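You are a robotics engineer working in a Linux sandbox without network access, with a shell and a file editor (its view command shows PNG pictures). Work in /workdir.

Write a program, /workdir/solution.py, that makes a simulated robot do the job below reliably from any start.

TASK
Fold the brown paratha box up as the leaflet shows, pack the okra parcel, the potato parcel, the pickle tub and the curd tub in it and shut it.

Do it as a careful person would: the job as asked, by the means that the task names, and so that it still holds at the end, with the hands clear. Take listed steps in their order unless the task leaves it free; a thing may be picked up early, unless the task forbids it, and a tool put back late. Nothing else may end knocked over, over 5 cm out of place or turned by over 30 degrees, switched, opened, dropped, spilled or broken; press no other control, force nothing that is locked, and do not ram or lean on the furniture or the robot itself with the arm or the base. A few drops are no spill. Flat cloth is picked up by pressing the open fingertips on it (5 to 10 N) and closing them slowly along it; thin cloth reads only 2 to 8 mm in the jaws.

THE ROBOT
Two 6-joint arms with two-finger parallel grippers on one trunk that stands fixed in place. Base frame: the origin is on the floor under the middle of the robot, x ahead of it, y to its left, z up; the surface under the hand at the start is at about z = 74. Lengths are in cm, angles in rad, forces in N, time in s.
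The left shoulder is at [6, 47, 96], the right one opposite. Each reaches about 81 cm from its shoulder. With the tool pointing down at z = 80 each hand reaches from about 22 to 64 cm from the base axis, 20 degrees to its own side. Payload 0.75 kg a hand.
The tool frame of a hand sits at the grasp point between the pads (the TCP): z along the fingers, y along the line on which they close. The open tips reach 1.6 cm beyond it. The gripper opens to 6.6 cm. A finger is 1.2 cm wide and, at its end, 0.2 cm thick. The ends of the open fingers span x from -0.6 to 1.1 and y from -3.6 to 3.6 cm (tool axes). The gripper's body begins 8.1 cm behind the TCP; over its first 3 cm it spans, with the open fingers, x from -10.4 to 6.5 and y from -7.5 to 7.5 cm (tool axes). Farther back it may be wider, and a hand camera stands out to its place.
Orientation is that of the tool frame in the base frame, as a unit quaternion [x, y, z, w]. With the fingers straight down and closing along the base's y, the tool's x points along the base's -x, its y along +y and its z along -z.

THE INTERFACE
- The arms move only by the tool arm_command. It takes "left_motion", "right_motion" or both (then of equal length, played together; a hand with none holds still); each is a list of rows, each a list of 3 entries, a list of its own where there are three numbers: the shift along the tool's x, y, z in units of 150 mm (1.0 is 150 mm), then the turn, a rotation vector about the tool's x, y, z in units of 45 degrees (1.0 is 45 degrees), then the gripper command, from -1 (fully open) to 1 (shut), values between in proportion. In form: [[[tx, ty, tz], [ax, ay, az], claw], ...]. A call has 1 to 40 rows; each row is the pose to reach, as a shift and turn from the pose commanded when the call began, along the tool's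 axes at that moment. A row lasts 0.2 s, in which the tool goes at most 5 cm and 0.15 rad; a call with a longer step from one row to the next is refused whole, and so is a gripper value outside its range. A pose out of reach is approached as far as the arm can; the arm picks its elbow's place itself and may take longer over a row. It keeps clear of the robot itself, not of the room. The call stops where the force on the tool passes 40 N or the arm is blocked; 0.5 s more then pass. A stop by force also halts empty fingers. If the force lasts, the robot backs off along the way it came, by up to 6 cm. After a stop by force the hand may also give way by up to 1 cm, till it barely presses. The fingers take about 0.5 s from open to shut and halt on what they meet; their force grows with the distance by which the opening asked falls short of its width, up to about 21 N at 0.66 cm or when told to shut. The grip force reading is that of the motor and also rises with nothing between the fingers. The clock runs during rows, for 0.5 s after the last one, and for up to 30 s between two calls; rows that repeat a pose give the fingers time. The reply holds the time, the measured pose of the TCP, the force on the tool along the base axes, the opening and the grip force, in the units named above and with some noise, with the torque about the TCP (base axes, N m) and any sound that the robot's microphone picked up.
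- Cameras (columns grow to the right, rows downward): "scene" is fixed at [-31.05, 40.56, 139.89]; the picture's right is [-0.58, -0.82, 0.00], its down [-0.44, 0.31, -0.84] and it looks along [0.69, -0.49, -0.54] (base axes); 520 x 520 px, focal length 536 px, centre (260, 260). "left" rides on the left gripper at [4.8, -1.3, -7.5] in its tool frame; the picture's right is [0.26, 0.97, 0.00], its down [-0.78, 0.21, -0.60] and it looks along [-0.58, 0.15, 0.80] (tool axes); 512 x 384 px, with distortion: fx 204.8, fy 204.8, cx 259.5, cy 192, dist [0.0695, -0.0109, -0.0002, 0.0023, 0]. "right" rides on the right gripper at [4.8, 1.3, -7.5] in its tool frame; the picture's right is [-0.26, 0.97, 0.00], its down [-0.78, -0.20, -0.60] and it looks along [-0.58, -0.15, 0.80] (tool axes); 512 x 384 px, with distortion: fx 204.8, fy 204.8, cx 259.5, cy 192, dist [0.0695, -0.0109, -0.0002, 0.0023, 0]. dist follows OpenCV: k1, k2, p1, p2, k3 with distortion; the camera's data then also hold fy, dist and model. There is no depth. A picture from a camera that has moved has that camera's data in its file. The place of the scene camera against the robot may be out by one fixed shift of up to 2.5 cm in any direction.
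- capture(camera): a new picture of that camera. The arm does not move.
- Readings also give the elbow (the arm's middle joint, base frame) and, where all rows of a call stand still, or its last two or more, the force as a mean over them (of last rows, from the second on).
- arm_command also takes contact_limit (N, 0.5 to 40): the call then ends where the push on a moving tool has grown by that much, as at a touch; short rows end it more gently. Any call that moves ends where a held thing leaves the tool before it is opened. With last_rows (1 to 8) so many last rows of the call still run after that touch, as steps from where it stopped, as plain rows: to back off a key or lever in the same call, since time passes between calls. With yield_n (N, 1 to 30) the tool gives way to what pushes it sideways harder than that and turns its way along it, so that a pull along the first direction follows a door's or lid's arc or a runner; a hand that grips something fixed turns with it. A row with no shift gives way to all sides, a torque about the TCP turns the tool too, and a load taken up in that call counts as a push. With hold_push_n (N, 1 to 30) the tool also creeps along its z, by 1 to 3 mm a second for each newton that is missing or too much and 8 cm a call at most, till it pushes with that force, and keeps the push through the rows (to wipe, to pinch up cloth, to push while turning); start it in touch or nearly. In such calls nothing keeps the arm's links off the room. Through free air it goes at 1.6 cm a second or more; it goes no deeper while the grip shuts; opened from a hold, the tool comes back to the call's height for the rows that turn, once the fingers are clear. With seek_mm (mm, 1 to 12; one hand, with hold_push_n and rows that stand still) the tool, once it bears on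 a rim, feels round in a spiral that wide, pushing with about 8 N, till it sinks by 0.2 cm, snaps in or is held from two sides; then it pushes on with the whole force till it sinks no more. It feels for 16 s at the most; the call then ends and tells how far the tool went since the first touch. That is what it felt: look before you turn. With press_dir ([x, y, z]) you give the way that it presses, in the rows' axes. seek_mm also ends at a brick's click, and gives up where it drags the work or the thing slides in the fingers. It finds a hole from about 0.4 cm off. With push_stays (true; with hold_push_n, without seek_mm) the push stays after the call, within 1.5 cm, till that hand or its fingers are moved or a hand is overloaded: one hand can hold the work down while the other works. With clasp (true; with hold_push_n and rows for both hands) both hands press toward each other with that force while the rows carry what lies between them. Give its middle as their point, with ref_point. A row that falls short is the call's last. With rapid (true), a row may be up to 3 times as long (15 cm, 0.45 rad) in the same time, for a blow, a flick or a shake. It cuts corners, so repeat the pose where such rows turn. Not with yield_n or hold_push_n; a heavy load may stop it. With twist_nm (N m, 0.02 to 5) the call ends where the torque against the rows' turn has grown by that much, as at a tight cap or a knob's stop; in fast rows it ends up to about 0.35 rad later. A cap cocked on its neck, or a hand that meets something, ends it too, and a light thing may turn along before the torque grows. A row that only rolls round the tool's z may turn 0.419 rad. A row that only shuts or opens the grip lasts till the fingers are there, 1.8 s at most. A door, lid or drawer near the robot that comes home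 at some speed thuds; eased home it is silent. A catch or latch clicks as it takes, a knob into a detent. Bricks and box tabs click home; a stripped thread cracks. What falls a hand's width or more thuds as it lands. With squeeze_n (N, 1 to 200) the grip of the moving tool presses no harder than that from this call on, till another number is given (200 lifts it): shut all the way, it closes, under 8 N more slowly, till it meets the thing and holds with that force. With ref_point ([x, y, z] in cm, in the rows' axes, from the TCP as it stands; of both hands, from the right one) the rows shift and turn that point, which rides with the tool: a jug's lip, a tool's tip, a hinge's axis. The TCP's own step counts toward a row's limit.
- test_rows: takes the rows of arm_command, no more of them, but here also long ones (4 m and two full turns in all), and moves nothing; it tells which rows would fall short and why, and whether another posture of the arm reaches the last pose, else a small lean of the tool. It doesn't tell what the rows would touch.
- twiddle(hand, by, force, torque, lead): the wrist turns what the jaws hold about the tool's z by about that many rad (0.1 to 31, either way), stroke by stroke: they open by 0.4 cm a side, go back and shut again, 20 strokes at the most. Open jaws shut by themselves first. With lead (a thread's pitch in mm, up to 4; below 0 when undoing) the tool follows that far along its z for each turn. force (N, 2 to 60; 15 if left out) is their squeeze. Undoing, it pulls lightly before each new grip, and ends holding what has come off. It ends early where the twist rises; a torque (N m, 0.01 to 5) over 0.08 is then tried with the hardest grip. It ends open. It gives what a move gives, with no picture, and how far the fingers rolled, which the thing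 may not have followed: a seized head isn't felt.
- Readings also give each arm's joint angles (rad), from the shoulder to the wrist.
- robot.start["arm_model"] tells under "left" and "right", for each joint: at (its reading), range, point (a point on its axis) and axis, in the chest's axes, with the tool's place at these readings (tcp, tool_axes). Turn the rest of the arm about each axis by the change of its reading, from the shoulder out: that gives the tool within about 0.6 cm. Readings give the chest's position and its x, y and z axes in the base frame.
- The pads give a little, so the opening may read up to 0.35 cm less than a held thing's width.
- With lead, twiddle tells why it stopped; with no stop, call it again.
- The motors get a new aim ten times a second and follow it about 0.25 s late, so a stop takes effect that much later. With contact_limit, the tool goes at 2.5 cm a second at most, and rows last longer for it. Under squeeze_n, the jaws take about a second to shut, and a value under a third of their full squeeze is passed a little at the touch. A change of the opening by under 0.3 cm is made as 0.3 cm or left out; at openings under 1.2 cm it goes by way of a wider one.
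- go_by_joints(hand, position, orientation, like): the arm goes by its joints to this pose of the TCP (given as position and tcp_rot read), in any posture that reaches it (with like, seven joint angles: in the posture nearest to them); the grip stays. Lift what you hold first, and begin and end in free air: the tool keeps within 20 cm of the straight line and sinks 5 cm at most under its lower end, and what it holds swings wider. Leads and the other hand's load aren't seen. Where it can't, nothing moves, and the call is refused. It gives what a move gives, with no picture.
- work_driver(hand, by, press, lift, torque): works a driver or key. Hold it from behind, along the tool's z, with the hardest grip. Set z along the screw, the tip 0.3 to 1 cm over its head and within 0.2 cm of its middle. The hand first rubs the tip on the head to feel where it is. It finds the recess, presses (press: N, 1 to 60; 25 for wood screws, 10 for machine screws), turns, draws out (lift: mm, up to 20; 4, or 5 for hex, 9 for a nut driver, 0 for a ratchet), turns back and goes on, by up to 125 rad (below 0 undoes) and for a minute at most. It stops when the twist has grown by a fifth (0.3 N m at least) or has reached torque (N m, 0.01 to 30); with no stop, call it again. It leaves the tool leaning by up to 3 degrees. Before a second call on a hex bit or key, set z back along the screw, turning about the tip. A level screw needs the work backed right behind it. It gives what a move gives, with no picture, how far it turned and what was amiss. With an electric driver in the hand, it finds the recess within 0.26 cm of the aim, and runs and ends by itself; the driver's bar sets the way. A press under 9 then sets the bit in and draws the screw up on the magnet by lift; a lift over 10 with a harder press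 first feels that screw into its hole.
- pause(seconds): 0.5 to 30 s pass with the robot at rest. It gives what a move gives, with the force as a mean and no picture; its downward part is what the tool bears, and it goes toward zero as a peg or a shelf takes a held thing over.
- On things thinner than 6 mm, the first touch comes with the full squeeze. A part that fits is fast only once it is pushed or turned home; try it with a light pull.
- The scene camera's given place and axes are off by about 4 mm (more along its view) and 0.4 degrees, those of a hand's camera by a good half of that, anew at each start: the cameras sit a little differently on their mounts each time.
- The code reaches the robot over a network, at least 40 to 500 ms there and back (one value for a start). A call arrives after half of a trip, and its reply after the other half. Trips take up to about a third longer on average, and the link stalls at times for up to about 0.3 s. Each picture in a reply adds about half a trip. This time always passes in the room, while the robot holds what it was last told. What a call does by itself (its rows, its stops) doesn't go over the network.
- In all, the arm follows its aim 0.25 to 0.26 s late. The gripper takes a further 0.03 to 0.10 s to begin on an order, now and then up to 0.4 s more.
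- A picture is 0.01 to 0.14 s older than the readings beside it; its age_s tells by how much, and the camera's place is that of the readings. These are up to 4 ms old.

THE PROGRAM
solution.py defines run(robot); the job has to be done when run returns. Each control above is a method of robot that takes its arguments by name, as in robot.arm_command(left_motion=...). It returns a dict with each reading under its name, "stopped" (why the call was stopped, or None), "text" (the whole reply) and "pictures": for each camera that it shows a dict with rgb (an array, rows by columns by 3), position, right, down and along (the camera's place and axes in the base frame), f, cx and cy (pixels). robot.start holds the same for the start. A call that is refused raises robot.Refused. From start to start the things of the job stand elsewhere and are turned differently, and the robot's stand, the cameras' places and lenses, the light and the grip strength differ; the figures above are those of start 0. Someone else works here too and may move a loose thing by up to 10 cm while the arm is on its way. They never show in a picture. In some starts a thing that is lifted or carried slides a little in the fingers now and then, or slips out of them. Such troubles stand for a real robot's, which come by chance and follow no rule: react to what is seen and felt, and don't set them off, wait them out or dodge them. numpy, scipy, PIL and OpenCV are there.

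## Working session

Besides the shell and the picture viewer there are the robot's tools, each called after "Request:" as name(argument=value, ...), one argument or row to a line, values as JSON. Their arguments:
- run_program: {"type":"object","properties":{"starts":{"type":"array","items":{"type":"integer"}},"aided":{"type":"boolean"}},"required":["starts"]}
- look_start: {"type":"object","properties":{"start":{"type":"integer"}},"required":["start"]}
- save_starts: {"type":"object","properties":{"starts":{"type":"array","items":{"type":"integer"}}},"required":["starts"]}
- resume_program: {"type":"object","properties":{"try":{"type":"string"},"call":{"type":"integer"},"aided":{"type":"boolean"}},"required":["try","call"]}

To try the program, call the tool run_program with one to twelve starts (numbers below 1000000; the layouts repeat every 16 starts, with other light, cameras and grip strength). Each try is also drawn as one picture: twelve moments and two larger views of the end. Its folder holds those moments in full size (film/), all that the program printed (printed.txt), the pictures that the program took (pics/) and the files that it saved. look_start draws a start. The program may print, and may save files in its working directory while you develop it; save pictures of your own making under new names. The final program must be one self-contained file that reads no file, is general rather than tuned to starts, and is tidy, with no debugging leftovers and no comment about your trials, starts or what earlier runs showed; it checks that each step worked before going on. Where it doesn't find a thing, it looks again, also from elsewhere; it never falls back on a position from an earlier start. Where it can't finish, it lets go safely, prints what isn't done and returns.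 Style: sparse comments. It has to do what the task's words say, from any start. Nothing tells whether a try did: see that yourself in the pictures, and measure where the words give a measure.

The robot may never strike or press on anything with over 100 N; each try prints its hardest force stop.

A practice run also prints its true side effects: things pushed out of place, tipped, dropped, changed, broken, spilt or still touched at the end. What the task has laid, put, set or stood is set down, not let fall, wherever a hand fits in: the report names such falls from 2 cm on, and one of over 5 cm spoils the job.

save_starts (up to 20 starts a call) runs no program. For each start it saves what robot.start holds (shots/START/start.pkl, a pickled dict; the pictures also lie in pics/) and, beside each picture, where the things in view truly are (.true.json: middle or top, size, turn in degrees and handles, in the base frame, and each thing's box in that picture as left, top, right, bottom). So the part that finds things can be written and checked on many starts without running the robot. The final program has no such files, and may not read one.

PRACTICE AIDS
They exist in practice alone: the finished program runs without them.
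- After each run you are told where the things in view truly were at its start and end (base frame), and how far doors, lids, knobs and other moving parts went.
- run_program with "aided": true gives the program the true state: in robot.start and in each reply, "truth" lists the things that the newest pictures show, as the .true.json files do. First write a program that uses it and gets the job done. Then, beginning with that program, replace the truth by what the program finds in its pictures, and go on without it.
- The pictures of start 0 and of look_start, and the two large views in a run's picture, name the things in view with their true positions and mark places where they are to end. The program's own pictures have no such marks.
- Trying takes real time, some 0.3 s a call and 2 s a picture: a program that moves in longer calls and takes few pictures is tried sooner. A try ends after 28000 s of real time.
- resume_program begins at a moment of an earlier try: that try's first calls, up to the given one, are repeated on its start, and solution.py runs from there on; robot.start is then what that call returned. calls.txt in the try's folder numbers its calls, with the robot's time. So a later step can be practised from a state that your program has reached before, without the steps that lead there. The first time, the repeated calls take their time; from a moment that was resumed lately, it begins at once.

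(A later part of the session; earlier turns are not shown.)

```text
truly, at the start (base frame, cm): brown paratha box middle [27.9, -9.9, 74.1], turned 164.0 degrees; okra parcel middle [41.0, 19.6, 75.6], turned 84.0 degrees; brown paratha box inside top [27.9, -10.1, 74.2], turned 164.0 degrees; potato parcel middle [41.6, 26.4, 75.6], turned 86.0 degrees; pickle tub middle [28.7, 20.6, 75.8], turned 85.0 degrees; curd tub middle [29.4, 27.7, 75.8], turned 85.0 degrees; brown paratha box front wall middle [31.3, 2.2, 74.1], turned to -0.0 degrees (shut 90.0, open 0.0); brown paratha box wall top middle [32.1, 4.9, 74.1], turned to -0.0 degrees (shut 90.0, open 0.0); brown paratha box inner wall middle [32.8, 7.6, 74.1], turned to -0.0 degrees (shut 90.0, open 0.0); order tray middle [36.5, 23.4, 74.6], turned 85.0 degrees; brown paratha box right front ear middle [19.6, 5.5, 74.1], turned to -0.0 degrees (shut 90.0, open 0.0); brown paratha box right side middle [16.1, -6.6, 74.1], turned to -0.0 degrees (shut 90.0, open 0.0); brown paratha box left front ear middle [43.1, -1.1, 74.1], turned to -0.0 degrees (shut 90.0, open 0.0); brown paratha box left side middle [39.7, -13.3, 74.1], turned to 0.0 degrees (shut 90.0, open 0.0); brown paratha box back wall middle [24.5, -22.0, 74.1], turned to -0.0 degrees (shut 90.0, open 0.0); brown paratha box left back ear middle [36.2, -25.3, 74.1], turned to 0.0 degrees (shut 90.0, open 0.0)
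truly, at the end (base frame, cm): brown paratha box middle [36.7, -15.4, 74.1], turned -180.0 degrees; okra parcel middle [41.0, 19.6, 75.6], turned 84.0 degrees; brown paratha box inside top [36.7, -15.5, 74.2], turned -180.0 degrees; potato parcel middle [41.6, 26.4, 75.6], turned 86.0 degrees; curd tub middle [29.4, 27.7, 75.8], turned 85.0 degrees; brown paratha box inner wall middle [36.7, 2.8, 74.1], turned to 0.0 degrees (shut 90.0, open 0.0); brown paratha box wall top middle [36.7, 0.0, 74.1], turned to -0.0 degrees (shut 90.0, open 0.0); brown paratha box front wall middle [36.7, -2.8, 74.1], turned to -0.0 degrees (shut 90.0, open 0.0); brown paratha box left front ear middle [47.1, -2.7, 76.6], turned to -10.4 degrees (shut 90.0, open 0.0); brown paratha box right front ear middle [24.5, -2.8, 74.1], turned to 0.3 degrees (shut 90.0, open 0.0); brown paratha box left side middle [46.6, -15.3, 76.7], turned to 84.9 degrees (shut 90.0, open 0.0); brown paratha box right side middle [24.5, -15.4, 74.1], turned to 0.1 degrees (shut 90.0, open 0.0); order tray middle [36.5, 23.4, 74.6], turned 85.0 degrees; brown paratha box back wall middle [36.8, -27.9, 74.1], turned to -0.0 degrees (shut 90.0, open 0.0); brown paratha box left back ear middle [47.1, -27.8, 76.6], turned to -10.4 degrees (shut 90.0, open 0.0); brown paratha box right back ear middle [24.6, -27.9, 74.1], turned to 0.5 degrees (shut 90.0, open 0.0)
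truly, parts that move: brown paratha box front wall turns from 90 (shut) to 0 (open) degrees: -0 at the start, -0.1 to 0.3 on the way, -0 at the end; brown paratha box wall top turns from 90 (shut) to 0 (open) degrees: -0 at the start, -0.1 to 4.9 on the way, -0 at the end; brown paratha box inner wall turns from 90 (shut) to 0 (open) degrees: -0 at the start, -0 to 5.1 on the way, 0 at the end; brown paratha box right front ear turns from 90 (shut) to 0 (open) degrees: -0 at the start, -0 to 0.3 on the way, 0.3 at the end; brown paratha box right side turns from 90 (shut) to 0 (open) degrees: -0 at the start, -0.2 to 8.8 on the way, 0.1 at the end; brown paratha box left front ear turns from 90 (shut) to 0 (open) degrees: -0 at the start, -28.8 to 0.3 on the way, -10.4 at the end; brown paratha box left side turns from 90 (shut) to 0 (open) degrees: 0 at the start, -0.2 to 151.3 on the way, 84.9 at the end; brown paratha box back wall turns from 90 (shut) to 0 (open) degrees: -0 at the start, -0.6 to 0.3 on the way, -0 at the end

start 31: the program ran to its end; ended at 725 s after 550 calls; force stops 0; side effects: none; picture: runs/074_start31/film.png
truly, at the start (base frame, cm): brown paratha box middle [35.1, -20.5, 74.1], turned -175.0 degrees; okra parcel middle [49.2, 15.7, 75.6], turned 96.0 degrees; brown paratha box inside top [35.1, -20.6, 74.2], turned -175.0 degrees; potato parcel middle [48.3, 22.5, 75.6], turned 98.0 degrees; pickle tub middle [37.0, 14.0, 75.8], turned 97.0 degrees; curd tub middle [36.1, 21.1, 75.8], turned 97.0 degrees; brown paratha box front wall middle [34.1, -7.9, 74.1], turned to -0.0 degrees (shut 90.0, open 0.0); brown paratha box left front ear middle [46.2, -6.9, 74.1], turned to -0.0 degrees (shut 90.0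, open 0.0); brown paratha box wall top middle [33.8, -5.1, 74.1], turned to -0.0 degrees (shut 90.0, open 0.0); brown paratha box left side middle [47.3, -19.5, 74.1], turned to 0.0 degrees (shut 90.0, open 0.0); brown paratha box inner wall middle [33.6, -2.3, 74.1], turned to -0.0 degrees (shut 90.0, open 0.0); order tray middle [44.0, 18.5, 74.6], turned 97.0 degrees; brown paratha box right side middle [22.9, -21.5, 74.1], turned to 0.0 degrees (shut 90.0, open 0.0); brown paratha box back wall middle [36.1, -33.0, 74.1], turned to -0.0 degrees (shut 90.0, open 0.0); leaflet middle [65.4, -23.7, 87.3], turned -90.0 degrees; brown paratha box left back ear middle [48.2, -32.0, 74.1], turned to 0.0 degrees (shut 90.0, open 0.0)
truly, at the end (base frame, cm): brown paratha box middle [37.0, -17.3, 74.1], turned 167.0 degrees; okra parcel middle [49.2, 15.7, 75.6], turned 96.0 degrees; brown paratha box inside top [37.0, -17.5, 74.2], turned 167.0 degrees; potato parcel middle [48.3, 22.5, 75.6], turned 98.0 degrees; pickle tub middle [37.0, 14.0, 75.8], turned 97.0 degrees; curd tub middle [36.1, 21.1, 75.8], turned 97.0 degrees; brown paratha box inner wall middle [41.0, 0.4, 74.1], turned to 0.0 degrees (shut 90.0, open 0.0); brown paratha box wall top middle [40.4, -2.3, 74.1], turned to -0.0 degrees (shut 90.0, open 0.0); brown paratha box front wall middle [39.8, -5.1, 74.1], turned to -0.0 degrees (shut 90.0, open 0.0); brown paratha box left front ear middle [50.3, -7.6, 76.6], turned to -20.7 degrees (shut 90.0, open 0.0); brown paratha box right front ear middle [27.9, -2.3, 74.1], turned to 0.2 degrees (shut 90.0, open 0.0); brown paratha box left side middle [46.5, -19.5, 76.7], turned to 87.2 degrees (shut 90.0, open 0.0); order tray middle [44.0, 18.5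, 74.6], turned 97.0 degrees; brown paratha box right side middle [25.1, -14.6, 74.1], turned to 0.1 degrees (shut 90.0, open 0.0); brown paratha box back wall middle [34.2, -29.6, 74.1], turned to -0.0 degrees (shut 90.0, open 0.0); brown paratha box left back ear middle [44.7, -31.7, 76.6], turned to -20.7 degrees (shut 90.0, open 0.0)
truly, parts that move: brown paratha box front wall turns from 90 (shut) to 0 (open) degrees: -0 at the start, -0.1 to 0.3 on the way, -0 at the end; brown paratha box left front ear turns from 90 (shut) to 0 (open) degrees: -0 at the start, -49.7 to 0.3 on the way, -20.7 at the end; brown paratha box wall top turns from 90 (shut) to 0 (open) degrees: -0 at the start, -0 to 5.1 on the way, -0 at the end; brown paratha box left side turns from 90 (shut) to 0 (open) degrees: 0 at the start, -0.2 to 155.4 on the way, 87.2 at the end; brown paratha box inner wall turns from 90 (shut) to 0 (open) degrees: -0 at the start, -0 to 5.1 on the way, 0 at the end; brown paratha box right side turns from 90 (shut) to 0 (open) degrees: 0 at the start, -0.1 to 1.4 on the way, 0.1 at the end; brown paratha box back wall turns from 90 (shut) to 0 (open) degrees: -0 at the start, -0.4 to 0.2 on the way, -0 at the end; brown paratha box left back ear turns from 90 (shut) to 0 (open) degrees: 0 at the start, -49.6 to 0.4 on the way, -20.7 at the end

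start 35: the program ran to its end; ended at 776 s after 564 calls; force stops 1, the hardest at 48 N; side effects: none; picture: runs/074_start35/film.png
truly, at the start (base frame, cm): brown paratha box middle [36.3, -29.7, 74.1], turned -166.0 degrees; okra parcel middle [37.1, 1.5, 75.6], turned 24.0 degrees; brown paratha box inside top [36.4, -29.8, 74.2], turned -166.0 degrees; potato parcel middle [43.2, 4.3, 75.6], turned 26.0 degrees; pickle tub middle [31.7, 12.6, 75.8], turned 25.0 degrees; curd tub middle [38.3, 15.6, 75.8], turned 25.0 degrees; brown paratha box front wall middle [33.4, -17.4, 74.1], turned to -0.0 degrees (shut 90.0, open 0.0); brown paratha box wall top middle [32.7, -14.7, 74.1], turned to -0.0 degrees (shut 90.0, open 0.0); brown paratha box inner wall middle [32.1, -12.0, 74.1], turned to 0.0 degrees (shut 90.0, open 0.0); brown paratha box left front ear middle [45.2, -14.5, 74.1], turned to -0.0 degrees (shut 90.0, open 0.0); brown paratha box left side middle [48.2, -26.8, 74.1], turned to 0.0 degrees (shut 90.0, open 0.0); brown paratha box right front ear middle [21.5, -20.2, 74.1], turned to -0.0 degrees (shut 90.0, open 0.0); brown paratha box right side middle [24.5, -32.5, 74.1], turned to 0.0 degrees (shut 90.0, open 0.0); brown paratha box back wall middle [39.3, -41.9, 74.1], turned to -0.0 degrees (shut 90.0, open 0.0); order tray middle [38.1, 7.3, 74.6], turned 25.0 degrees; brown paratha box left back ear middle [51.1, -39.0, 74.1], turned to 0.0 degrees (shut 90.0, open 0.0)
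truly, at the end (base frame, cm): brown paratha box middle [32.7, -37.6, 74.1], turned 177.0 degrees; okra parcel middle [37.1, 1.5, 75.6], turned 24.0 degrees; brown paratha box inside top [32.7, -37.7, 74.2], turned 177.0 degrees; potato parcel middle [43.2, 4.3, 75.6], turned 26.0 degrees; pickle tub middle [31.7, 12.6, 75.8], turned 25.0 degrees; brown paratha box inner wall middle [33.8, -19.4, 74.1], turned to 0.1 degrees (shut 90.0, open 0.0); brown paratha box wall top middle [33.6, -22.2, 74.1], turned to -0.1 degrees (shut 90.0, open 0.0); brown paratha box front wall middle [33.5, -25.1, 74.1], turned to -0.0 degrees (shut 90.0, open 0.0); brown paratha box left front ear middle [44.0, -25.7, 76.6], turned to -17.6 degrees (shut 90.0, open 0.0); brown paratha box right front ear middle [21.3, -24.3, 74.1], turned to 0.6 degrees (shut 90.0, open 0.0); brown paratha box left side middle [42.4, -38.2, 76.7], turned to 88.0 degrees (shut 90.0, open 0.0); brown paratha box right side middle [20.6, -36.9, 74.1], turned to 0.1 degrees (shut 90.0, open 0.0); order tray middle [38.1, 7.3, 74.6], turned 25.0 degrees; brown paratha box back wall middle [32.0, -50.2, 74.1], turned to -0.0 degrees (shut 90.0, open 0.0); brown paratha box left back ear middle [42.8, -50.5, 76.6], turned to -21.6 degrees (shut 90.0, open 0.0); leaflet middle [65.5, -32.9, 87.3], turned -85.0 degrees
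truly, parts that move: brown paratha box front wall turns from 90 (shut) to 0 (open) degrees: -0 at the start, -0.2 to 1.1 on the way, -0 at the end; brown paratha box wall top turns from 90 (shut) to 0 (open) degrees: -0 at the start, -0.1 to 5.2 on the way, -0.1 at the end; brown paratha box inner wall turns from 90 (shut) to 0 (open) degrees: 0 at the start, 0 to 4.9 on the way, 0.1 at the end; brown paratha box left front ear turns from 90 (shut) to 0 (open) degrees: -0 at the start, -50.2 to 0.3 on the way, -17.6 at the end; brown paratha box left side turns from 90 (shut) to 0 (open) degrees: 0 at the start, -0.1 to 155.4 on the way, 88 at the end; brown paratha box right front ear turns from 90 (shut) to 0 (open) degrees: -0 at the start, -0.2 to 0.7 on the way, 0.6 at the end; brown paratha box right side turns from 90 (shut) to 0 (open) degrees: 0 at the start, -0.2 to 8.3 on the way, 0.1 at the end; brown paratha box back wall turns from 90 (shut) to 0 (open) degrees: -0 at the start, -1.5 to 0.2 on the way, -0 at the end
```

```bash
cd /workdir/src; cat > k4.py <<'EOF'
import sys,glob,json,collections,numpy as np
P=[]
for run in sys.argv[1].split(","):
  for f in sorted(glob.glob("/workdir/runs/%03d_start*/picks.txt"%int(run))):
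    st=f.split("start")[1].split("/")[0]
    for l in open(f):
        r=json.loads(l); r["st"]=st; r["sh"]="".join(w[0] for w in r["flap"].split()); P.append(r)
def tab(title,key,rows,ok=lambda r:r["r2"]>3):
    c=collections.defaultdict(list)
    for r in rows: c[key(r)].append(ok(r))
    print(title,"  ".join("%s: %d/%d"%(k,sum(v),len(v)) for k,v in sorted(c.items())))
def show(r):
    print(r["st"],r["call"],r["sh"],"sk%d H%g N%d P%d S%d"%(r["skew"],r["H"],r["N"],r["P"],r["S"]),"r %.1f %.1f %.1f"%(r["r0"],r["r1"],r["r2"]),"x0 %.2f h0 %.2f d %.2f n%d"%(r["x0"],r["h0"],r["trace"][-1][1]-r["trace"][-1][0],len(r["trace"])-1),
      " | ".join("g%.2f/%.1f x%.2f h%.2f xi%.2f F%.0f,%.0f"%tuple(c) for c in r["closes"]),"|| %.2f/%.1f xi%.2f"%(r["g2"],r["sq2"],r["xi"]))
if __name__=="__main__":
  for rows in ([r for r in P if r["sh"] in("rs","rlw")],[r for r in P if r["sh"] not in("rs","rlw")]):
    print(len(rows))
    for k in ("sh","st","H","N","P","S","skew"): tab(k,lambda r:r[k],rows)
    tab("closes",lambda r:len(r["closes"]),rows); tab("r0",lambda r:round(r["r0"]*3)/3//.1/10,rows)
    tab("h",lambda r:round(r["closes"][-1][3]/.025)*25/1000,rows); tab("sq",lambda r:int(r["closes"][-1][1]/2)*2,rows); tab("x",lambda r:round(r["closes"][-1][2]/.15)*15/100,rows)
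    tab("Fz",lambda r:round(r["closes"][-1][6]/4)*4,rows); tab("Fo",lambda r:round(r["closes"][-1][5]/3)*3,rows); tab("sq2",lambda r:int(r["sq2"]),rows)
EOF
python3 k4.py 74 | cut -c1-250
```

```text
146
sh rlw: 26/72  rs: 24/74
st 0: 5/14  1: 4/9  2: 2/6  24: 5/16  28: 2/9  3: 6/15  31: 1/14  35: 4/15  4: 9/16  5: 5/16  7: 7/16
H 0.02: 28/50  0.04: 12/52  0.065: 10/44
N 16: 17/52  22: 18/44  28: 15/50
P 0: 19/82  5: 31/64
S 5: 14/49  7: 16/44  10: 20/53
skew -20: 1/2  -10: 8/22  0: 35/107  10: 6/15
closes 1: 50/137  2: 0/3  3: 0/6
r0 0.0: 47/136  0.3: 3/10
h 0.0: 0/1  0.025: 11/17  0.05: 18/34  0.075: 15/49  0.1: 4/29  0.125: 2/13  0.15: 0/2  0.175: 0/1
sq 0: 0/2  2: 1/9  4: 9/29  6: 10/30  8: 22/57  10: 4/8  12: 4/11
x -1.5: 0/1  -1.35: 0/2  -0.3: 12/16  -0.15: 27/85  0.0: 10/36  0.15: 0/4  0.3: 1/2
Fz 4: 0/2  8: 1/3  12: 1/18  16: 11/23  20: 13/36  24: 16/30  28: 7/25  32: 1/7  36: 0/2
Fo -9: 0/1  -6: 1/1  -3: 2/13  0: 17/59  3: 15/37  6: 11/28  9: 3/4  12: 1/3
sq2 0: 0/58  1: 0/24  2: 1/14  3: 1/2  4: 3/3  5: 7/7  6: 11/11  7: 6/6  8: 14/14  9: 4/4  10: 2/2  11: 1/1
132
sh iw: 22/22  lf: 37/44  llw: 10/18  ls: 24/48
st 0: 8/12  1: 10/12  2: 8/12  24: 7/12  28: 7/12  3: 8/12  31: 9/12  35: 9/10  4: 7/8  5: 10/12  7: 7/12  9: 3/6
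H 0.02: 43/49  0.04: 26/37  0.065: 24/46
N 16: 30/47  22: 23/32  28: 40/53
P 0: 45/63  5: 48/69
S 5: 25/39  7: 30/40  10: 38/53
skew 0: 52/73  10: 22/30  20: 19/29
closes 1: 91/130  3: 2/2
r0 0.0: 72/106  0.3: 20/23  0.6: 1/3
h 0.0: 4/4  0.025: 16/16  0.05: 17/17  0.075: 23/32  0.1: 20/30  0.125: 7/16  0.15: 3/13  0.175: 3/3  0.2: 0/1
sq 2: 2/4  4: 18/26  6: 18/29  8: 42/58  10: 11/13  12: 2/2
x -0.45: 2/3  -0.3: 9/10  -0.15: 25/45  0.0: 56/72  0.15: 1/2
Fz 4: 1/2  8: 10/12  12: 16/27  16: 22/33  20: 21/28  24: 17/23  28: 5/5  32: 1/2
Fo 0: 4/6  3: 17/22  6: 24/36  9: 30/48  12: 13/15  15: 5/5
sq2 0: 0/39  3: 7/7  4: 8/8  5: 16/16  6: 10/10  7: 16/16  8: 19/19  9: 14/14  10: 3/3
```

```bash
cd /workdir/src; cat > k5.py <<'EOF'
from k4 import *
rows=[r for r in P if r["sh"] in("rs","rlw") and r["closes"][-1][3]<0.0625]
for r in sorted(rows,key=lambda r:(r["r2"]>3,r["P"],r["st"])): show(r)
EOF
python3 k5.py 74 | cut -c1-170
```

```text
0 360 rlw sk-10 H0.02 N16 P0 S5 r -0.0 0.2 0.9 x0 0.66 h0 0.07 d 0.12 n2 g5.70/5.3 x-0.03 h0.06 xi0.13 F2,11 || 5.23/0.3 xi0.29
1 292 rlw sk0 H0.04 N16 P0 S5 r -0.0 0.1 0.8 x0 0.59 h0 0.05 d 0.08 n3 g5.73/3.0 x-0.12 h0.05 xi0.06 F-1,19 | g5.73/3.7 x-0.13 h0.04 xi0.05 F3,20 || 5.06/1.9 xi0.09
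24 429 rlw sk0 H0.04 N16 P0 S10 r -0.0 0.3 1.4 x0 0.59 h0 0.07 d 0.08 n4 g5.81/8.8 x-0.02 h0.06 xi0.02 F4,23 || 5.19/1.1 xi0.08
28 264 rs sk0 H0.02 N22 P0 S5 r -0.0 0.2 1.0 x0 0.71 h0 0.03 d 0.13 n1 g5.76/4.2 x0.10 h0.02 xi0.06 F-2,17 || 5.28/1.6 xi0.04
28 328 rlw sk-10 H0.04 N22 P0 S7 r 0.0 0.1 0.5 x0 0.72 h0 0.06 d 0.09 n3 g5.76/8.2 x0.09 h0.06 xi0.10 F-0,18 || 5.04/2.2 xi0.32
3 190 rs sk0 H0.02 N28 P0 S10 r 0.2 0.1 1.1 x0 0.62 h0 0.06 d 0.09 n4 g5.74/9.1 x-0.09 h-0.01 xi0.10 F-3,28 || 5.07/2.5 xi0.22
3 304 rs sk0 H0.04 N22 P0 S5 r -0.0 0.1 2.0 x0 0.78 h0 0.05 d 0.11 n1 g5.57/5.2 x-0.01 h0.04 xi0.14 F-1,22 || 5.49/1.3 xi-0.01
3 399 rlw sk0 H0.065 N22 P0 S10 r -0.0 0.2 1.6 x0 0.70 h0 0.07 d 0.07 n2 g5.63/8.8 x-0.08 h0.05 xi0.07 F-1,25 || 5.15/1.6 xi0.04
31 252 rs sk0 H0.02 N16 P0 S7 r -0.0 0.0 0.4 x0 0.67 h0 0.04 d 0.12 n2 g5.76/6.2 x-0.09 h0.02 xi0.04 F-1,18 || 5.07/2.1 xi0.17
31 373 rlw sk-10 H0.02 N16 P0 S5 r -0.0 0.1 1.4 x0 0.64 h0 0.05 d 0.10 n3 g5.74/2.8 x-0.03 h0.03 xi0.07 F2,11 | g5.74/3.0 x-0.04 h0.03 xi0.06 F2,11 | g5.74/2.9 x-0.04 h0.
31 389 rlw sk-10 H0.04 N16 P0 S10 r -0.0 0.2 1.1 x0 0.54 h0 0.07 d 0.06 n3 g5.91/8.3 x-0.03 h0.06 xi0.07 F-0,13 || 5.42/0.1 xi0.29
35 196 rs sk0 H0.02 N28 P0 S10 r -0.0 0.1 0.5 x0 0.57 h0 0.07 d 0.10 n3 g5.68/10.8 x-0.20 h0.03 xi0.03 F-2,25 || 5.08/1.5 xi0.01
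35 368 rlw sk0 H0.04 N28 P0 S7 r 0.0 0.3 0.9 x0 0.51 h0 0.04 d 0.12 n3 g5.84/4.6 x-0.18 h0.06 xi0.03 F-1,24 || 5.32/1.5 xi0.02
4 406 rlw sk-10 H0.02 N22 P0 S5 r -0.0 0.3 1.5 x0 0.52 h0 0.02 d 0.08 n4 g5.72/3.7 x-0.17 h0.06 xi0.07 F-1,21 || 5.08/2.8 xi0.09
5 390 rlw sk0 H0.04 N28 P0 S10 r -0.0 0.2 0.4 x0 0.70 h0 0.08 d 0.08 n2 g5.74/9.1 x-0.01 h0.06 xi0.12 F-0,27 || 5.18/3.0 xi0.19
7 313 rlw sk0 H0.02 N22 P0 S5 r -0.0 0.1 0.8 x0 0.59 h0 0.04 d 0.12 n3 g5.70/3.7 x-0.13 h0.06 xi0.07 F-1,17 || 5.10/2.1 xi0.12
3 316 rlw sk0 H0.04 N28 P5 S10 r 0.2 0.3 1.7 x0 0.61 h0 0.07 d 0.08 n4 g5.85/9.6 x-0.13 h0.06 xi-0.04 F4,26 || 5.18/0.1 xi0.04
31 265 rs sk0 H0.02 N28 P5 S5 r -0.0 0.2 0.8 x0 0.79 h0 0.06 d 0.09 n3 g5.64/8.3 x-0.12 h0.04 xi0.00 F1,23 || 5.09/0.0 xi0.03
31 404 rlw sk0 H0.065 N28 P5 S5 r -0.0 0.4 0.4 x0 0.87 h0 0.07 d 0.07 n3 g5.51/6.5 x-0.03 h0.06 xi0.09 F0,12 || 5.05/0.0 xi0.04
35 397 rlw sk-20 H0.02 N28 P5 S7 r -0.0 0.2 0.9 x0 0.53 h0 0.02 d 0.10 n6 g5.84/4.4 x-0.14 h0.06 xi-0.03 F4,23 || 5.24/0.0 xi0.00
5 271 rs sk0 H0.04 N16 P5 S5 r -0.0 0.1 0.6 x0 0.80 h0 0.07 d 0.10 n2 g5.51/7.0 x-0.10 h0.02 xi0.10 F2,12 || 4.92/0.1 xi0.05
5 284 rs sk0 H0.04 N28 P5 S5 r -0.0 0.3 1.5 x0 0.48 h0 0.07 d 0.10 n3 g5.84/12.7 x-0.23 h0.04 xi-0.02 F11,36 || 5.25/0.0 xi0.02
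7 227 rs sk10 H0.02 N28 P5 S5 r -0.0 0.1 0.8 x0 0.64 h0 0.05 d 0.07 n6 g5.67/5.8 x-0.21 h0.06 xi-0.03 F5,28 || 4.94/0.0 xi0.02
0 317 rlw sk0 H0.04 N22 P0 S7 r 0.0 0.2 9.8 x0 0.70 h0 0.04 d 0.13 n2 g5.66/5.8 x-0.13 h0.03 xi0.01 F-3,18 || 5.63/6.0 xi-0.01
1 321 rlw sk0 H0.02 N16 P0 S10 r -0.0 0.5 9.8 x0 0.55 h0 0.03 d 0.12 n3 g5.73/9.0 x-0.13 h0.06 xi0.06 F3,20 || 5.70/8.4 xi-0.01
24 368 rlw sk0 H0.065 N22 P0 S7 r -0.0 0.4 9.7 x0 0.60 h0 0.07 d 0.07 n2 g5.81/6.3 x-0.03 h0.06 xi0.03 F1,28 || 5.81/5.4 xi-0.02
28 303 rs sk0 H0.02 N16 P0 S5 r -0.0 0.2 8.8 x0 0.44 h0 0.04 d 0.15 n3 g6.08/6.8 x0.05 h0.03 xi0.05 F3,15 || 6.08/6.0 xi-0.03
3 368 rlw sk0 H0.02 N16 P0 S7 r 0.1 0.7 10.3 x0 0.45 h0 0.02 d 0.16 n2 g5.91/8.8 x0.02 h0.06 xi0.10 F1,16 || 5.88/7.9 xi-0.01
3 413 rlw sk-10 H0.02 N22 P0 S5 r -0.0 0.3 9.9 x0 0.64 h0 0.05 d 0.07 n4 g5.74/6.9 x-0.10 h0.03 xi0.04 F0,26 || 5.71/6.0 xi-0.00
31 359 rlw sk-10 H0.04 N16 P0 S5 r 0.0 0.2 9.4 x0 0.64 h0 0.06 d 0.09 n2 g5.74/4.9 x-0.03 h0.02 xi0.03 F-1,16 || 5.72/4.0 xi-0.01
4 424 rlw sk0 H0.02 N28 P0 S10 r -0.0 0.5 9.6 x0 0.65 h0 0.03 d 0.10 n4 g5.72/6.6 x-0.12 h0.06 xi0.09 F-5,23 || 5.65/11.5 xi0.00
7 244 rs sk0 H0.02 N22 P0 S7 r -0.0 0.1 8.2 x0 0.60 h0 0.02 d 0.13 n2 g5.67/8.7 x-0.24 h0.02 xi-0.01 F0,25 || 5.64/7.9 xi0.02
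0 261 rs sk0 H0.02 N28 P5 S10 r 0.1 0.0 7.2 x0 1.00 h0 0.02 d 0.14 n1 g5.34/8.5 x0.23 h0.02 xi0.43 F-3,9 || 5.01/5.3 xi0.33
1 259 rlw sk0 H0.04 N22 P5 S10 r 0.1 0.2 9.8 x0 0.57 h0 0.04 d 0.09 n4 g5.70/9.1 x-0.23 h0.04 xi0.03 F6,20 || 5.70/8.1 xi-0.04
1 367 rlw sk0 H0.02 N22 P5 S7 r -0.0 0.5 10.0 x0 0.48 h0 0.05 d 0.08 n4 g5.89/8.8 x-0.20 h0.04 xi-0.02 F8,25 || 5.86/7.1 xi0.01
24 381 rlw sk0 H0.02 N22 P5 S5 r -0.0 0.3 9.5 x0 0.66 h0 0.08 d 0.07 n4 g5.85/6.6 x-0.04 h0.06 xi0.00 F7,24 || 5.81/6.0 xi-0.02
24 444 rlw sk10 H0.02 N16 P5 S5 r -0.0 0.6 10.9 x0 0.40 h0 0.04 d 0.09 n6 g6.04/3.9 x-0.03 h0.04 xi0.00 F9,23 || 6.01/2.7 xi-0.02
24 462 rlw sk-10 H0.02 N22 P5 S7 r -0.0 0.6 10.5 x0 0.50 h0 0.03 d 0.09 n5 g5.97/9.1 x-0.06 h0.05 xi-0.01 F11,29 || 5.93/8.2 xi-0.01
35 309 rlw sk-10 H0.02 N28 P5 S10 r -0.0 0.4 10.5 x0 0.51 h0 0.03 d 0.10 n4 g5.84/8.6 x-0.19 h0.03 xi-0.02 F4,26 || 5.76/9.0 xi0.03
35 382 rlw sk-20 H0.065 N28 P5 S7 r -0.0 0.2 10.2 x0 0.61 h0 0.07 d 0.07 n4 g5.72/4.6 x-0.18 h0.05 xi0.01 F3,22 || 5.68/7.9 xi-0.02
4 205 rs sk0 H0.04 N22 P5 S5 r -0.0 0.3 8.3 x0 0.53 h0 0.06 d 0.08 n3 g5.72/12.4 x-0.29 h0.05 xi-0.02 F4,26 || 5.72/5.8 xi-0.01
4 237 rs sk-10 H0.04 N16 P5 S10 r -0.0 0.2 8.6 x0 0.62 h0 0.04 d 0.07 n4 g5.62/8.6 x-0.27 h0.05 xi0.04 F5,17 || 5.58/8.6 xi-0.03
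4 309 rs sk-10 H0.02 N28 P5 S10 r -0.0 0.1 8.5 x0 0.63 h0 0.03 d 0.10 n4 g5.72/12.5 x-0.16 h0.02 xi0.07 F-0,21 || 5.65/8.5 xi0.02
4 441 rlw sk10 H0.02 N16 P5 S10 r -0.0 0.3 10.0 x0 0.43 h0 0.05 d 0.05 n5 g5.87/7.9 x-0.23 h0.05 xi-0.01 F5,15 || 5.83/8.5 xi0.00
5 243 rs sk0 H0.02 N22 P5 S10 r -0.0 0.2 8.5 x0 0.48 h0 0.02 d 0.15 n2 g5.84/8.6 x-0.18 h0.05 xi-0.00 F6,21 || 5.84/7.9 xi-0.02
5 319 rs sk0 H0.02 N28 P5 S7 r -0.0 0.2 8.2 x0 0.59 h0 0.03 d 0.14 n2 g5.71/5.5 x-0.16 h0.04 xi0.04 F3,24 || 5.68/4.6 xi-0.03
5 335 rs sk-10 H0.02 N28 P5 S7 r -0.0 0.1 7.9 x0 0.76 h0 0.05 d 0.10 n3 g5.61/9.3 x-0.20 h0.04 xi0.00 F3,22 || 5.58/8.3 xi0.03
5 363 rlw sk0 H0.02 N16 P5 S7 r -0.0 0.3 9.3 x0 0.65 h0 0.02 d 0.15 n1 g5.68/5.6 x-0.09 h0.02 xi0.01 F7,18 || 5.64/4.7 xi-0.01
5 469 rlw sk10 H0.04 N22 P5 S5 r -0.0 0.5 9.5 x0 0.68 h0 0.08 d 0.09 n3 g5.74/13.0 x-0.08 h0.05 xi0.03 F3,17 || 5.71/5.9 xi-0.01
7 196 rs sk0 H0.065 N16 P5 S5 r -0.0 0.1 8.2 x0 0.57 h0 0.07 d 0.09 n2 g5.65/5.9 x-0.28 h0.02 xi-0.03 F5,20 || 5.63/5.9 xi0.01
7 362 rlw sk-10 H0.02 N28 P5 S10 r -0.0 0.3 10.0 x0 0.66 h0 0.04 d 0.08 n5 g5.71/9.4 x-0.20 h0.04 xi-0.01 F2,25 || 5.68/9.6 xi0.02
7 378 rlw sk0 H0.02 N16 P5 S7 r -0.0 0.2 9.9 x0 0.38 h0 0.02 d 0.14 n2 g5.91/5.9 x-0.20 h0.03 xi-0.04 F7,19 || 5.88/6.0 xi-0.00
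```

```bash
cd /workdir/src; wc -l *.py | tail -60; cat shop.py
```

```text
    15 b2.py
    24 b3.py
    13 c1.py
    15 cks.py
   158 dbg.py
     4 ed.py
   103 eyes.py
     8 f1.py
    16 f10.py
    33 f11.py
     9 f2.py
    28 f3.py
    29 f4.py
    28 f5.py
    23 f6.py
    27 f7.py
    21 f8.py
    15 f9.py
    23 folds.py
   113 items.py
    60 job.py
    19 k1.py
     7 k2.py
    15 k3.py
    21 k4.py
     3 k5.py
   170 kin.py
    21 lg.py
    15 lg2.py
    38 lib.py
    14 main.py
    19 p1.py
    17 p2.py
   312 pack.py
    16 ph.py
    11 r1.py
   191 rig.py
    34 room.py
   332 see.py
   335 shop.py
    21 smoke_probe.py
    20 t1.py
    34 t10.py
    81 t11.py
     7 t12.py
     8 t13.py
     9 t14.py
     9 t15.py
    23 t16.py
    17 t17.py
    12 t2.py
    26 t3.py
    21 t4.py
    13 t5.py
    23 t6.py
    25 t7.py
    25 t8.py
    10 t9.py
   405 works.py
  3186 total


class Balked(Exception):
    """A hand was stopped on its way."""


class Crease:
    """Hand poses at a crease of the box; `out` points along the flat flap. One fingertip is inside, one outside."""

    def __init__(self, card, point, out, side, skew=0):
        self.point, self.out, self.side, self.skew = card.at(*point), card.towards(*out), side, skew

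    def offset(self, finger, gap):
        return vec(0.4 - np.clip(self.skew / 20, -0.5, 0.5), -finger * self.side * gap / 2, 1.55)

    def pose(self, finger, along, height, lean, gap, ask=None):
        """The inner (-1) or outer (1) fingertip, or their middle (0), at this place."""
        upright = axes(-UP, -self.side * self.out) @ rot_y(math.radians(self.skew))
        R = rot(np.cross(self.out, UP) * math.radians(lean)) @ upright
        return self.point + along * self.out + height * UP - R @ self.offset(finger, gap), R, gap if ask is None else ask

    def between(self, outer, inner, less=0.0):
        span = np.subtract(outer, inner)
        gap = np.linalg.norm(span)
        return self.pose(1, *outer, math.degrees(math.atan2(span[1], span[0])), gap, max(0.01, gap - less))


class Work:
    """A step on the box, with the hand poses and box shapes that it needs. The first pose is the one to look from."""

    hand, side, tries = "right", 1, 4
    options, shapes, unsure = [(0,)], [{}], {}

    def __init__(self, shop):
        self.shop, self.rig, self.card = shop, shop.rig, shop.card
        self.handicap = dict.fromkeys(self.options, 0.0)
        self.trim = np.zeros(3)

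    def cost(self, option):
        return self.handicap[option] + abs(option[0]) / 25

    def liking(self, places):
        return 0.0

    def setback(self):
        return 0.3

    def check(self, option):
        self.shop.look_from(*self.shop.aside(self, option))
        self.shop.hover(self, option)
        return self.done()

    def go(self, *ways, hand=None, **options):
        if not self.rig.go(hand or self.hand, *ways, **options):
            raise Balked

    def move(self, *ways, hand=None, **options):
        if not self.rig.move(hand or self.hand, *ways, **options):
            raise Balked

    def tip(self, k, finger, hand=None):
        p, R = self.rig.pose(hand or self.hand)
        d = p + R @ k.offset(finger, self.rig.gap(hand or self.hand)) - k.point
        return d @ k.out, d[2]

    def bear(self, k, ways, want, gain=0.0, step=1.0, turn=0.06, **options):
        """Follows waypoints while the inner fingertip presses; the push is trimmed towards the wanted force."""
        rig = self.rig
        done = rig.move(self.hand, *ways, step=step, turn=turn, push=want + self.trim, at=k.offset(-1, rig.gap(self.hand)), **options)
        if done:
            self.trim = self.trim + gain * np.clip(want + rig.force(self.hand), -8, 8)
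        return done


class Drag(Work):
    """Slides the box by a raised side."""

    options = list(itertools.product((0, 15, -15), (0, 5, -5), (1, -1)))
    GRIP, PLACES = 1.5, np.mgrid[24:53:1.0, -44:-3:1.5, -0.7:0.71:0.07].reshape(3, -1).T

    def cost(self, option):
        skew, along, side = option
        if self.card["left side" if side > 0 else "right side"] < 55:
            return np.inf
        return super().cost(option) + abs(along) / 10 + (side < 0) / 2

    def places(self):
        return self.PLACES

    @staticmethod
    def crease(card, skew, along, side):
        return Crease(card, (9.6 * side, along), (side, 0), side, skew)

    def poses(self, card, *option):
        k = self.crease(card, *option)
        return [("right", *k.pose(0, 0, height, 0, 0)[:2]) for height in (14, self.GRIP)]

    def along(self, places, option):
        return [self.poses(self.card.posed(place), *option)[1] for place in places]

    def do(self, place, *option):
        ways = [pose[1:] for pose in self.along(np.linspace(self.card.place, place, 5), option)]
        self.slide(self.crease(self.card, *option), ways)
        self.card.state[[0, 1, 5]] = place
        self.move((ways[-1][0] + 7 * UP, ways[-1][1]))

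    def slide(self, k, ways):
        name = "left side" if k.side > 0 else "right side"
        middle = 2.6 * math.cos(math.radians(self.card[name]))
        self.shop.touched({name: (50, 100)})
        self.go(k.pose(0, middle, 7.5, 0, 5), k.pose(0, middle, self.GRIP, 0, 5), squeeze_n=200)
        self.move(k.pose(0, 0, self.GRIP, 0, 0.3, 0), step=0.4)
        self.rig.grip(self.hand, 0)
        self.go(*ways[1:], step=2.0, turn=0.06)
        self.rig.grip(self.hand, 5)


class Shove(Drag):
    """Slides the box without turning it, with the fingertips pressed on its floor."""

    options, GRIP = list(itertools.product((0, 15, -15), (-7, -2))), 0.17

    def cost(self, option):
        return Work.cost(self, option) + (option[1] + 7) / 5 + 0.8

    def places(self):
        return np.unique(self.PLACES * (1, 1, 0), axis=0) + (0, 0, self.card.heading)

    @staticmethod
    def crease(card, skew, along):
        return Crease(card, (0, along), (1, 0), 1, skew)

    def slide(self, k, ways):
        self.shop.touched()
        self.go(k.pose(0, 0, 7.5, 0, 0.4), k.pose(0, 0, 1, 0, 0.4), within=0.3)
        self.move(*ways[:1] * 3, *ways[1:], step=1.0, push=-8 * UP)
        p, R = ways[-1]
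        self.move((p + (p - self.rig.pose(self.hand)[0]) * (1, 1, 0), R), step=1.0, push=-8 * UP)
        self.move((self.rig.pose(self.hand)[0] + UP, R))


class Shop:
    """Brings the box to where a step can be done, looks at it, and has the step done until it shows."""

    def __init__(self, rig, eyes, room):
        self.rig, self.eyes, self.card, self.room = rig, eyes, eyes.card, room
        self.unsure, self.views, self.seen_from = {}, [], None

    @property
    def over(self):
        """A height at which the hands pass over the box."""
        return max(self.card.rim()[:, 2].max() + 5.5, TABLE + 11)

    def reach(self, poses, places):
        """By about how many cm the hands can pass through these poses, shifted and turned by each of the places."""
        turn, shift = rot_z(places[:, 2]), places * (1, 1, 0)
        slack, spins = np.full(len(places), 2.0), {hand: np.zeros(len(places)) for hand in HANDS}
        for hand, p, R in poses:
            live, arm = slack > -2, self.rig.arms[hand]
            p, R = turn[live] @ p + shift[live], turn[live] @ R
            spin = arm.joints_for(p, R)[0][:, 5]
            wound, spins[hand][live] = np.abs(spin - spins[hand][live]) > math.pi, spin
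            slack[live] = np.minimum(slack[live], np.where(wound, -5, self.room.hand_slack(arm, p, R)))
        return slack

    def slack(self, work, option, places):
        return self.reach(work.poses(self.card.posed(np.zeros(3)), *option), places)

    def room_for(self, shapes, places):
        rims = np.vstack([self.card.posed(np.zeros(3), shape).rim()[::2] for shape in shapes])
        return self.room.box_slack(rims @ rot_z(places[:, 2]).swapaxes(1, 2) + (places * (1, 1, 0))[:, None])

    def rate(self, work, places):
        """The best option for each place, with its slack and its merit."""
        slack = np.array([self.slack(work, option, places) for option in work.options])
        merit = np.minimum(slack, 0.7 + 0.4 * (slack - 0.7)) + 3 * np.minimum(slack - 0.2, 0)
        merit -= np.array([work.cost(option) for option in work.options])[:, None]
        best, each = merit.argmax(0), np.arange(len(places))
        return best, slack[best, each], merit[best, each]

    @staticmethod
    def comfort(room):
        return 3 * np.minimum(room - 0.5, 0) + 0.4 * np.minimum(room, 4)

    def plan(self, work):
        """How and where to slide the box for a step; None if it is best left where it is."""
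        here = self.card.place[None]
        (_, (slack,), (merit,)), room = self.rate(work, here), self.room_for(work.shapes, here)[0]
        merit += work.liking(here)
        if slack > 0 and room > 0.8 and merit > -1.2:
            return None
        for drag in Drag(self), Shove(self):
            start = np.array([self.slack(drag, option, here)[0] - 10 * np.isinf(drag.cost(option)) for option in drag.options])
            if start.max() > -1:
                break
        else:
            return None
        drag.options = [option for option, slack in zip(drag.options, start) if slack >= min(start.max(), 0.3)]
        places = drag.places()
        rooms = self.room_for([{}] + work.shapes, places)
        places, rooms = places[rooms > -1], rooms[rooms > -1]
        _, _, merits = self.rate(work, places)
        holds, _, holding = self.rate(drag, places)
        merits += work.liking(places) + self.comfort(rooms) + np.minimum(holding, 0)
        merits -= np.linalg.norm((places - here) * (1, 1, 20), axis=1) / 40
        least = min(self.room_for([{}], here)[0], 0) - 0.3
        for k in np.argsort(-merits)[:1500]:
            if merits[k] < merit + self.comfort(room) + 0.4:
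                break
            way, hold = np.linspace(here[0], places[k], 9), drag.options[holds[k]]
            if self.room_for([{}], way[1:]).min() > least:
                if self.reach(drag.along(way, hold), np.zeros((1, 3))) > min(start.max(), 0) - 0.3:
                    return drag, places[k], hold
        return None

    def vantage(self, hand, target, wish):
        """The pose nearest to a wished place from which a hand's camera faces the target."""
        ps = wish + np.mgrid[-12:13:3, -12:13:3, 0:1].reshape(3, -1).T
        options = [(p, self.eyes.facing(p, target, roll), roll) for p in ps for roll in range(-90, 91, 30)]
        p, R, roll = (np.array(column) for column in zip(*options))
        slack = np.minimum(self.room.hand_slack(self.rig.arms[hand], p, R), 10 * (-0.55 - R[:, 2, 2]))
        best = (20 * np.minimum(slack - 1, 0) - np.linalg.norm(p - wish, axis=1) - np.abs(roll) / 20).argmax()
        return p[best], R[best]

    def fly(self, hand, p, R, gap=FULL_GAP):
        if not self.rig.fly(hand, p, R, gap, self.over):
            raise Balked

    def touched(self, hinges=()):
        self.unsure.update(hinges)
        self.views = []

    def track(self, hand):
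        """Updates the box from a new picture and the last ones since it was touched; tells how well it fits."""
        card, was = self.card, self.card.state.copy()
        unsure = {name: span for name, span in self.unsure.items() if name not in card.locked}
        self.views = self.views[-2:] + [self.eyes.view(hand)]
        share = card.track(self.views, unsure)
        if share < 0.7 and len(self.views) > 1:
            card.state, self.views = was, self.views[-1:]
            share = card.track(self.views, unsure)
        self.seen_from = self.rig.goal(hand)
        return share

    def watch(self, hand):
        """Updates the box from a hand's camera; looks from elsewhere if it is not plainly where it was thought to be."""
        card, was = self.card, self.card.state.copy()
        share = self.track(hand)
        if share < 0.7 or np.abs((card.state - was)[[0, 1, 5]] * (1, 1, 8)).max() > 3:
            sign = 1 if hand == "left" else -1
            for aside in ((-6, 10 * sign), (4, 14 * sign), (-8, 0), None):
                if aside is None:
                    raise Trouble("the box was lost from sight")
                if share < 0.55:
                    card.state = was.copy()
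                wish = vec(*(card.centre[:2] + aside), max(self.over + 4, TABLE + 24))
                self.fly(hand, *self.vantage(hand, card.at(0, -3), wish))
                share = self.track(hand)
                if share >= 0.55:
                    break
        if len(self.views) > 1:
            self.unsure = {}

    @staticmethod
    def near(one, other):
        return np.linalg.norm(one[0] - other[0]) < 4 and np.linalg.norm(rotvec(one[1].T @ other[1])) < 0.35

    def look_from(self, hand, p, R):
        """Looks at the box from about this pose, unless the hand has just done so; tells if it had."""
        self.rig.park(partner(hand), self.over)
        self.rig.pin(partner(hand))
        if not self.near((p, R), self.rig.goal(hand)):
            self.fly(hand, p, R)
        self.rig.pin(hand)
        if self.views and self.near(self.seen_from, self.rig.goal(hand)):
            return True
        self.watch(hand)
        return False

    def aside(self, work, option):
        """The pose from which a step is watched, swung to one side, where the angles of the flaps show better."""
        hand, p, R = work.poses(self.card, *option)[0]
        for angle in (36, -36, 26, -26, 16):
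            turn = rot(R[:, 0] * math.radians(angle * work.side))
            pose = vec(*p[:2], TABLE) + turn[:, 2] / turn[2, 2] * (max(p[2], self.over + 1) - TABLE), turn @ R
            if self.room.hand_slack(self.rig.arms[hand], *pose) > 0.2:
                return (hand, *pose)
        return hand, p, R

    def hover(self, work, option):
        """Has the hand wait over its work, and look at the box from there."""
        for _ in range(3):
            if self.look_from(*work.poses(self.card, *option)[0]):
                return
        self.fly(*work.poses(self.card, *option)[0])

    def approach(self, work):
        for attempt in range(4):
            plan = self.plan(work) if attempt < 3 else None
            if plan:
                drag, place, hold = plan
                self.hover(drag, hold)
                drag.do(place, *hold)
            option = work.options[self.rate(work, self.card.place[None])[0][0]]
            before = self.slack(work, option, self.card.place[None])[0]
            if before > -1.5:
                self.hover(work, option)
                if self.slack(work, option, self.card.place[None])[0] > min(before, 0.3) - 0.6:
                    return option
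        raise Trouble("there is no place for the box at which the hands reach to " + work.title)

    def withdraw(self, wider=FULL_GAP):
        """Lets go and lifts both hands off the box."""
        self.touched()
        for hand in HANDS:
            p, R = self.rig.pose(hand)
            if p[2] < self.over - 1:
                p = p + 0.8 * UP
                self.rig.move(hand, (p, R), (p, R), *[(p, R, min(self.rig.gap(hand) + wider, FULL_GAP))] * 3)
                back = p - 4 * R[:, 2]
                self.rig.move(hand, (back, R), (vec(*back[:2], max(self.over, back[2])), R), step=2)

    def carry_out(self, work):
        for _ in range(work.tries):
            try:
                option = self.approach(work)
                self.touched(work.unsure)
                work.do(*option)
                self.touched()
                if work.check(option):
                    return
                work.handicap[option] += work.setback()
            except Balked:
                self.withdraw()
        raise Trouble("could not " + work.title)
```

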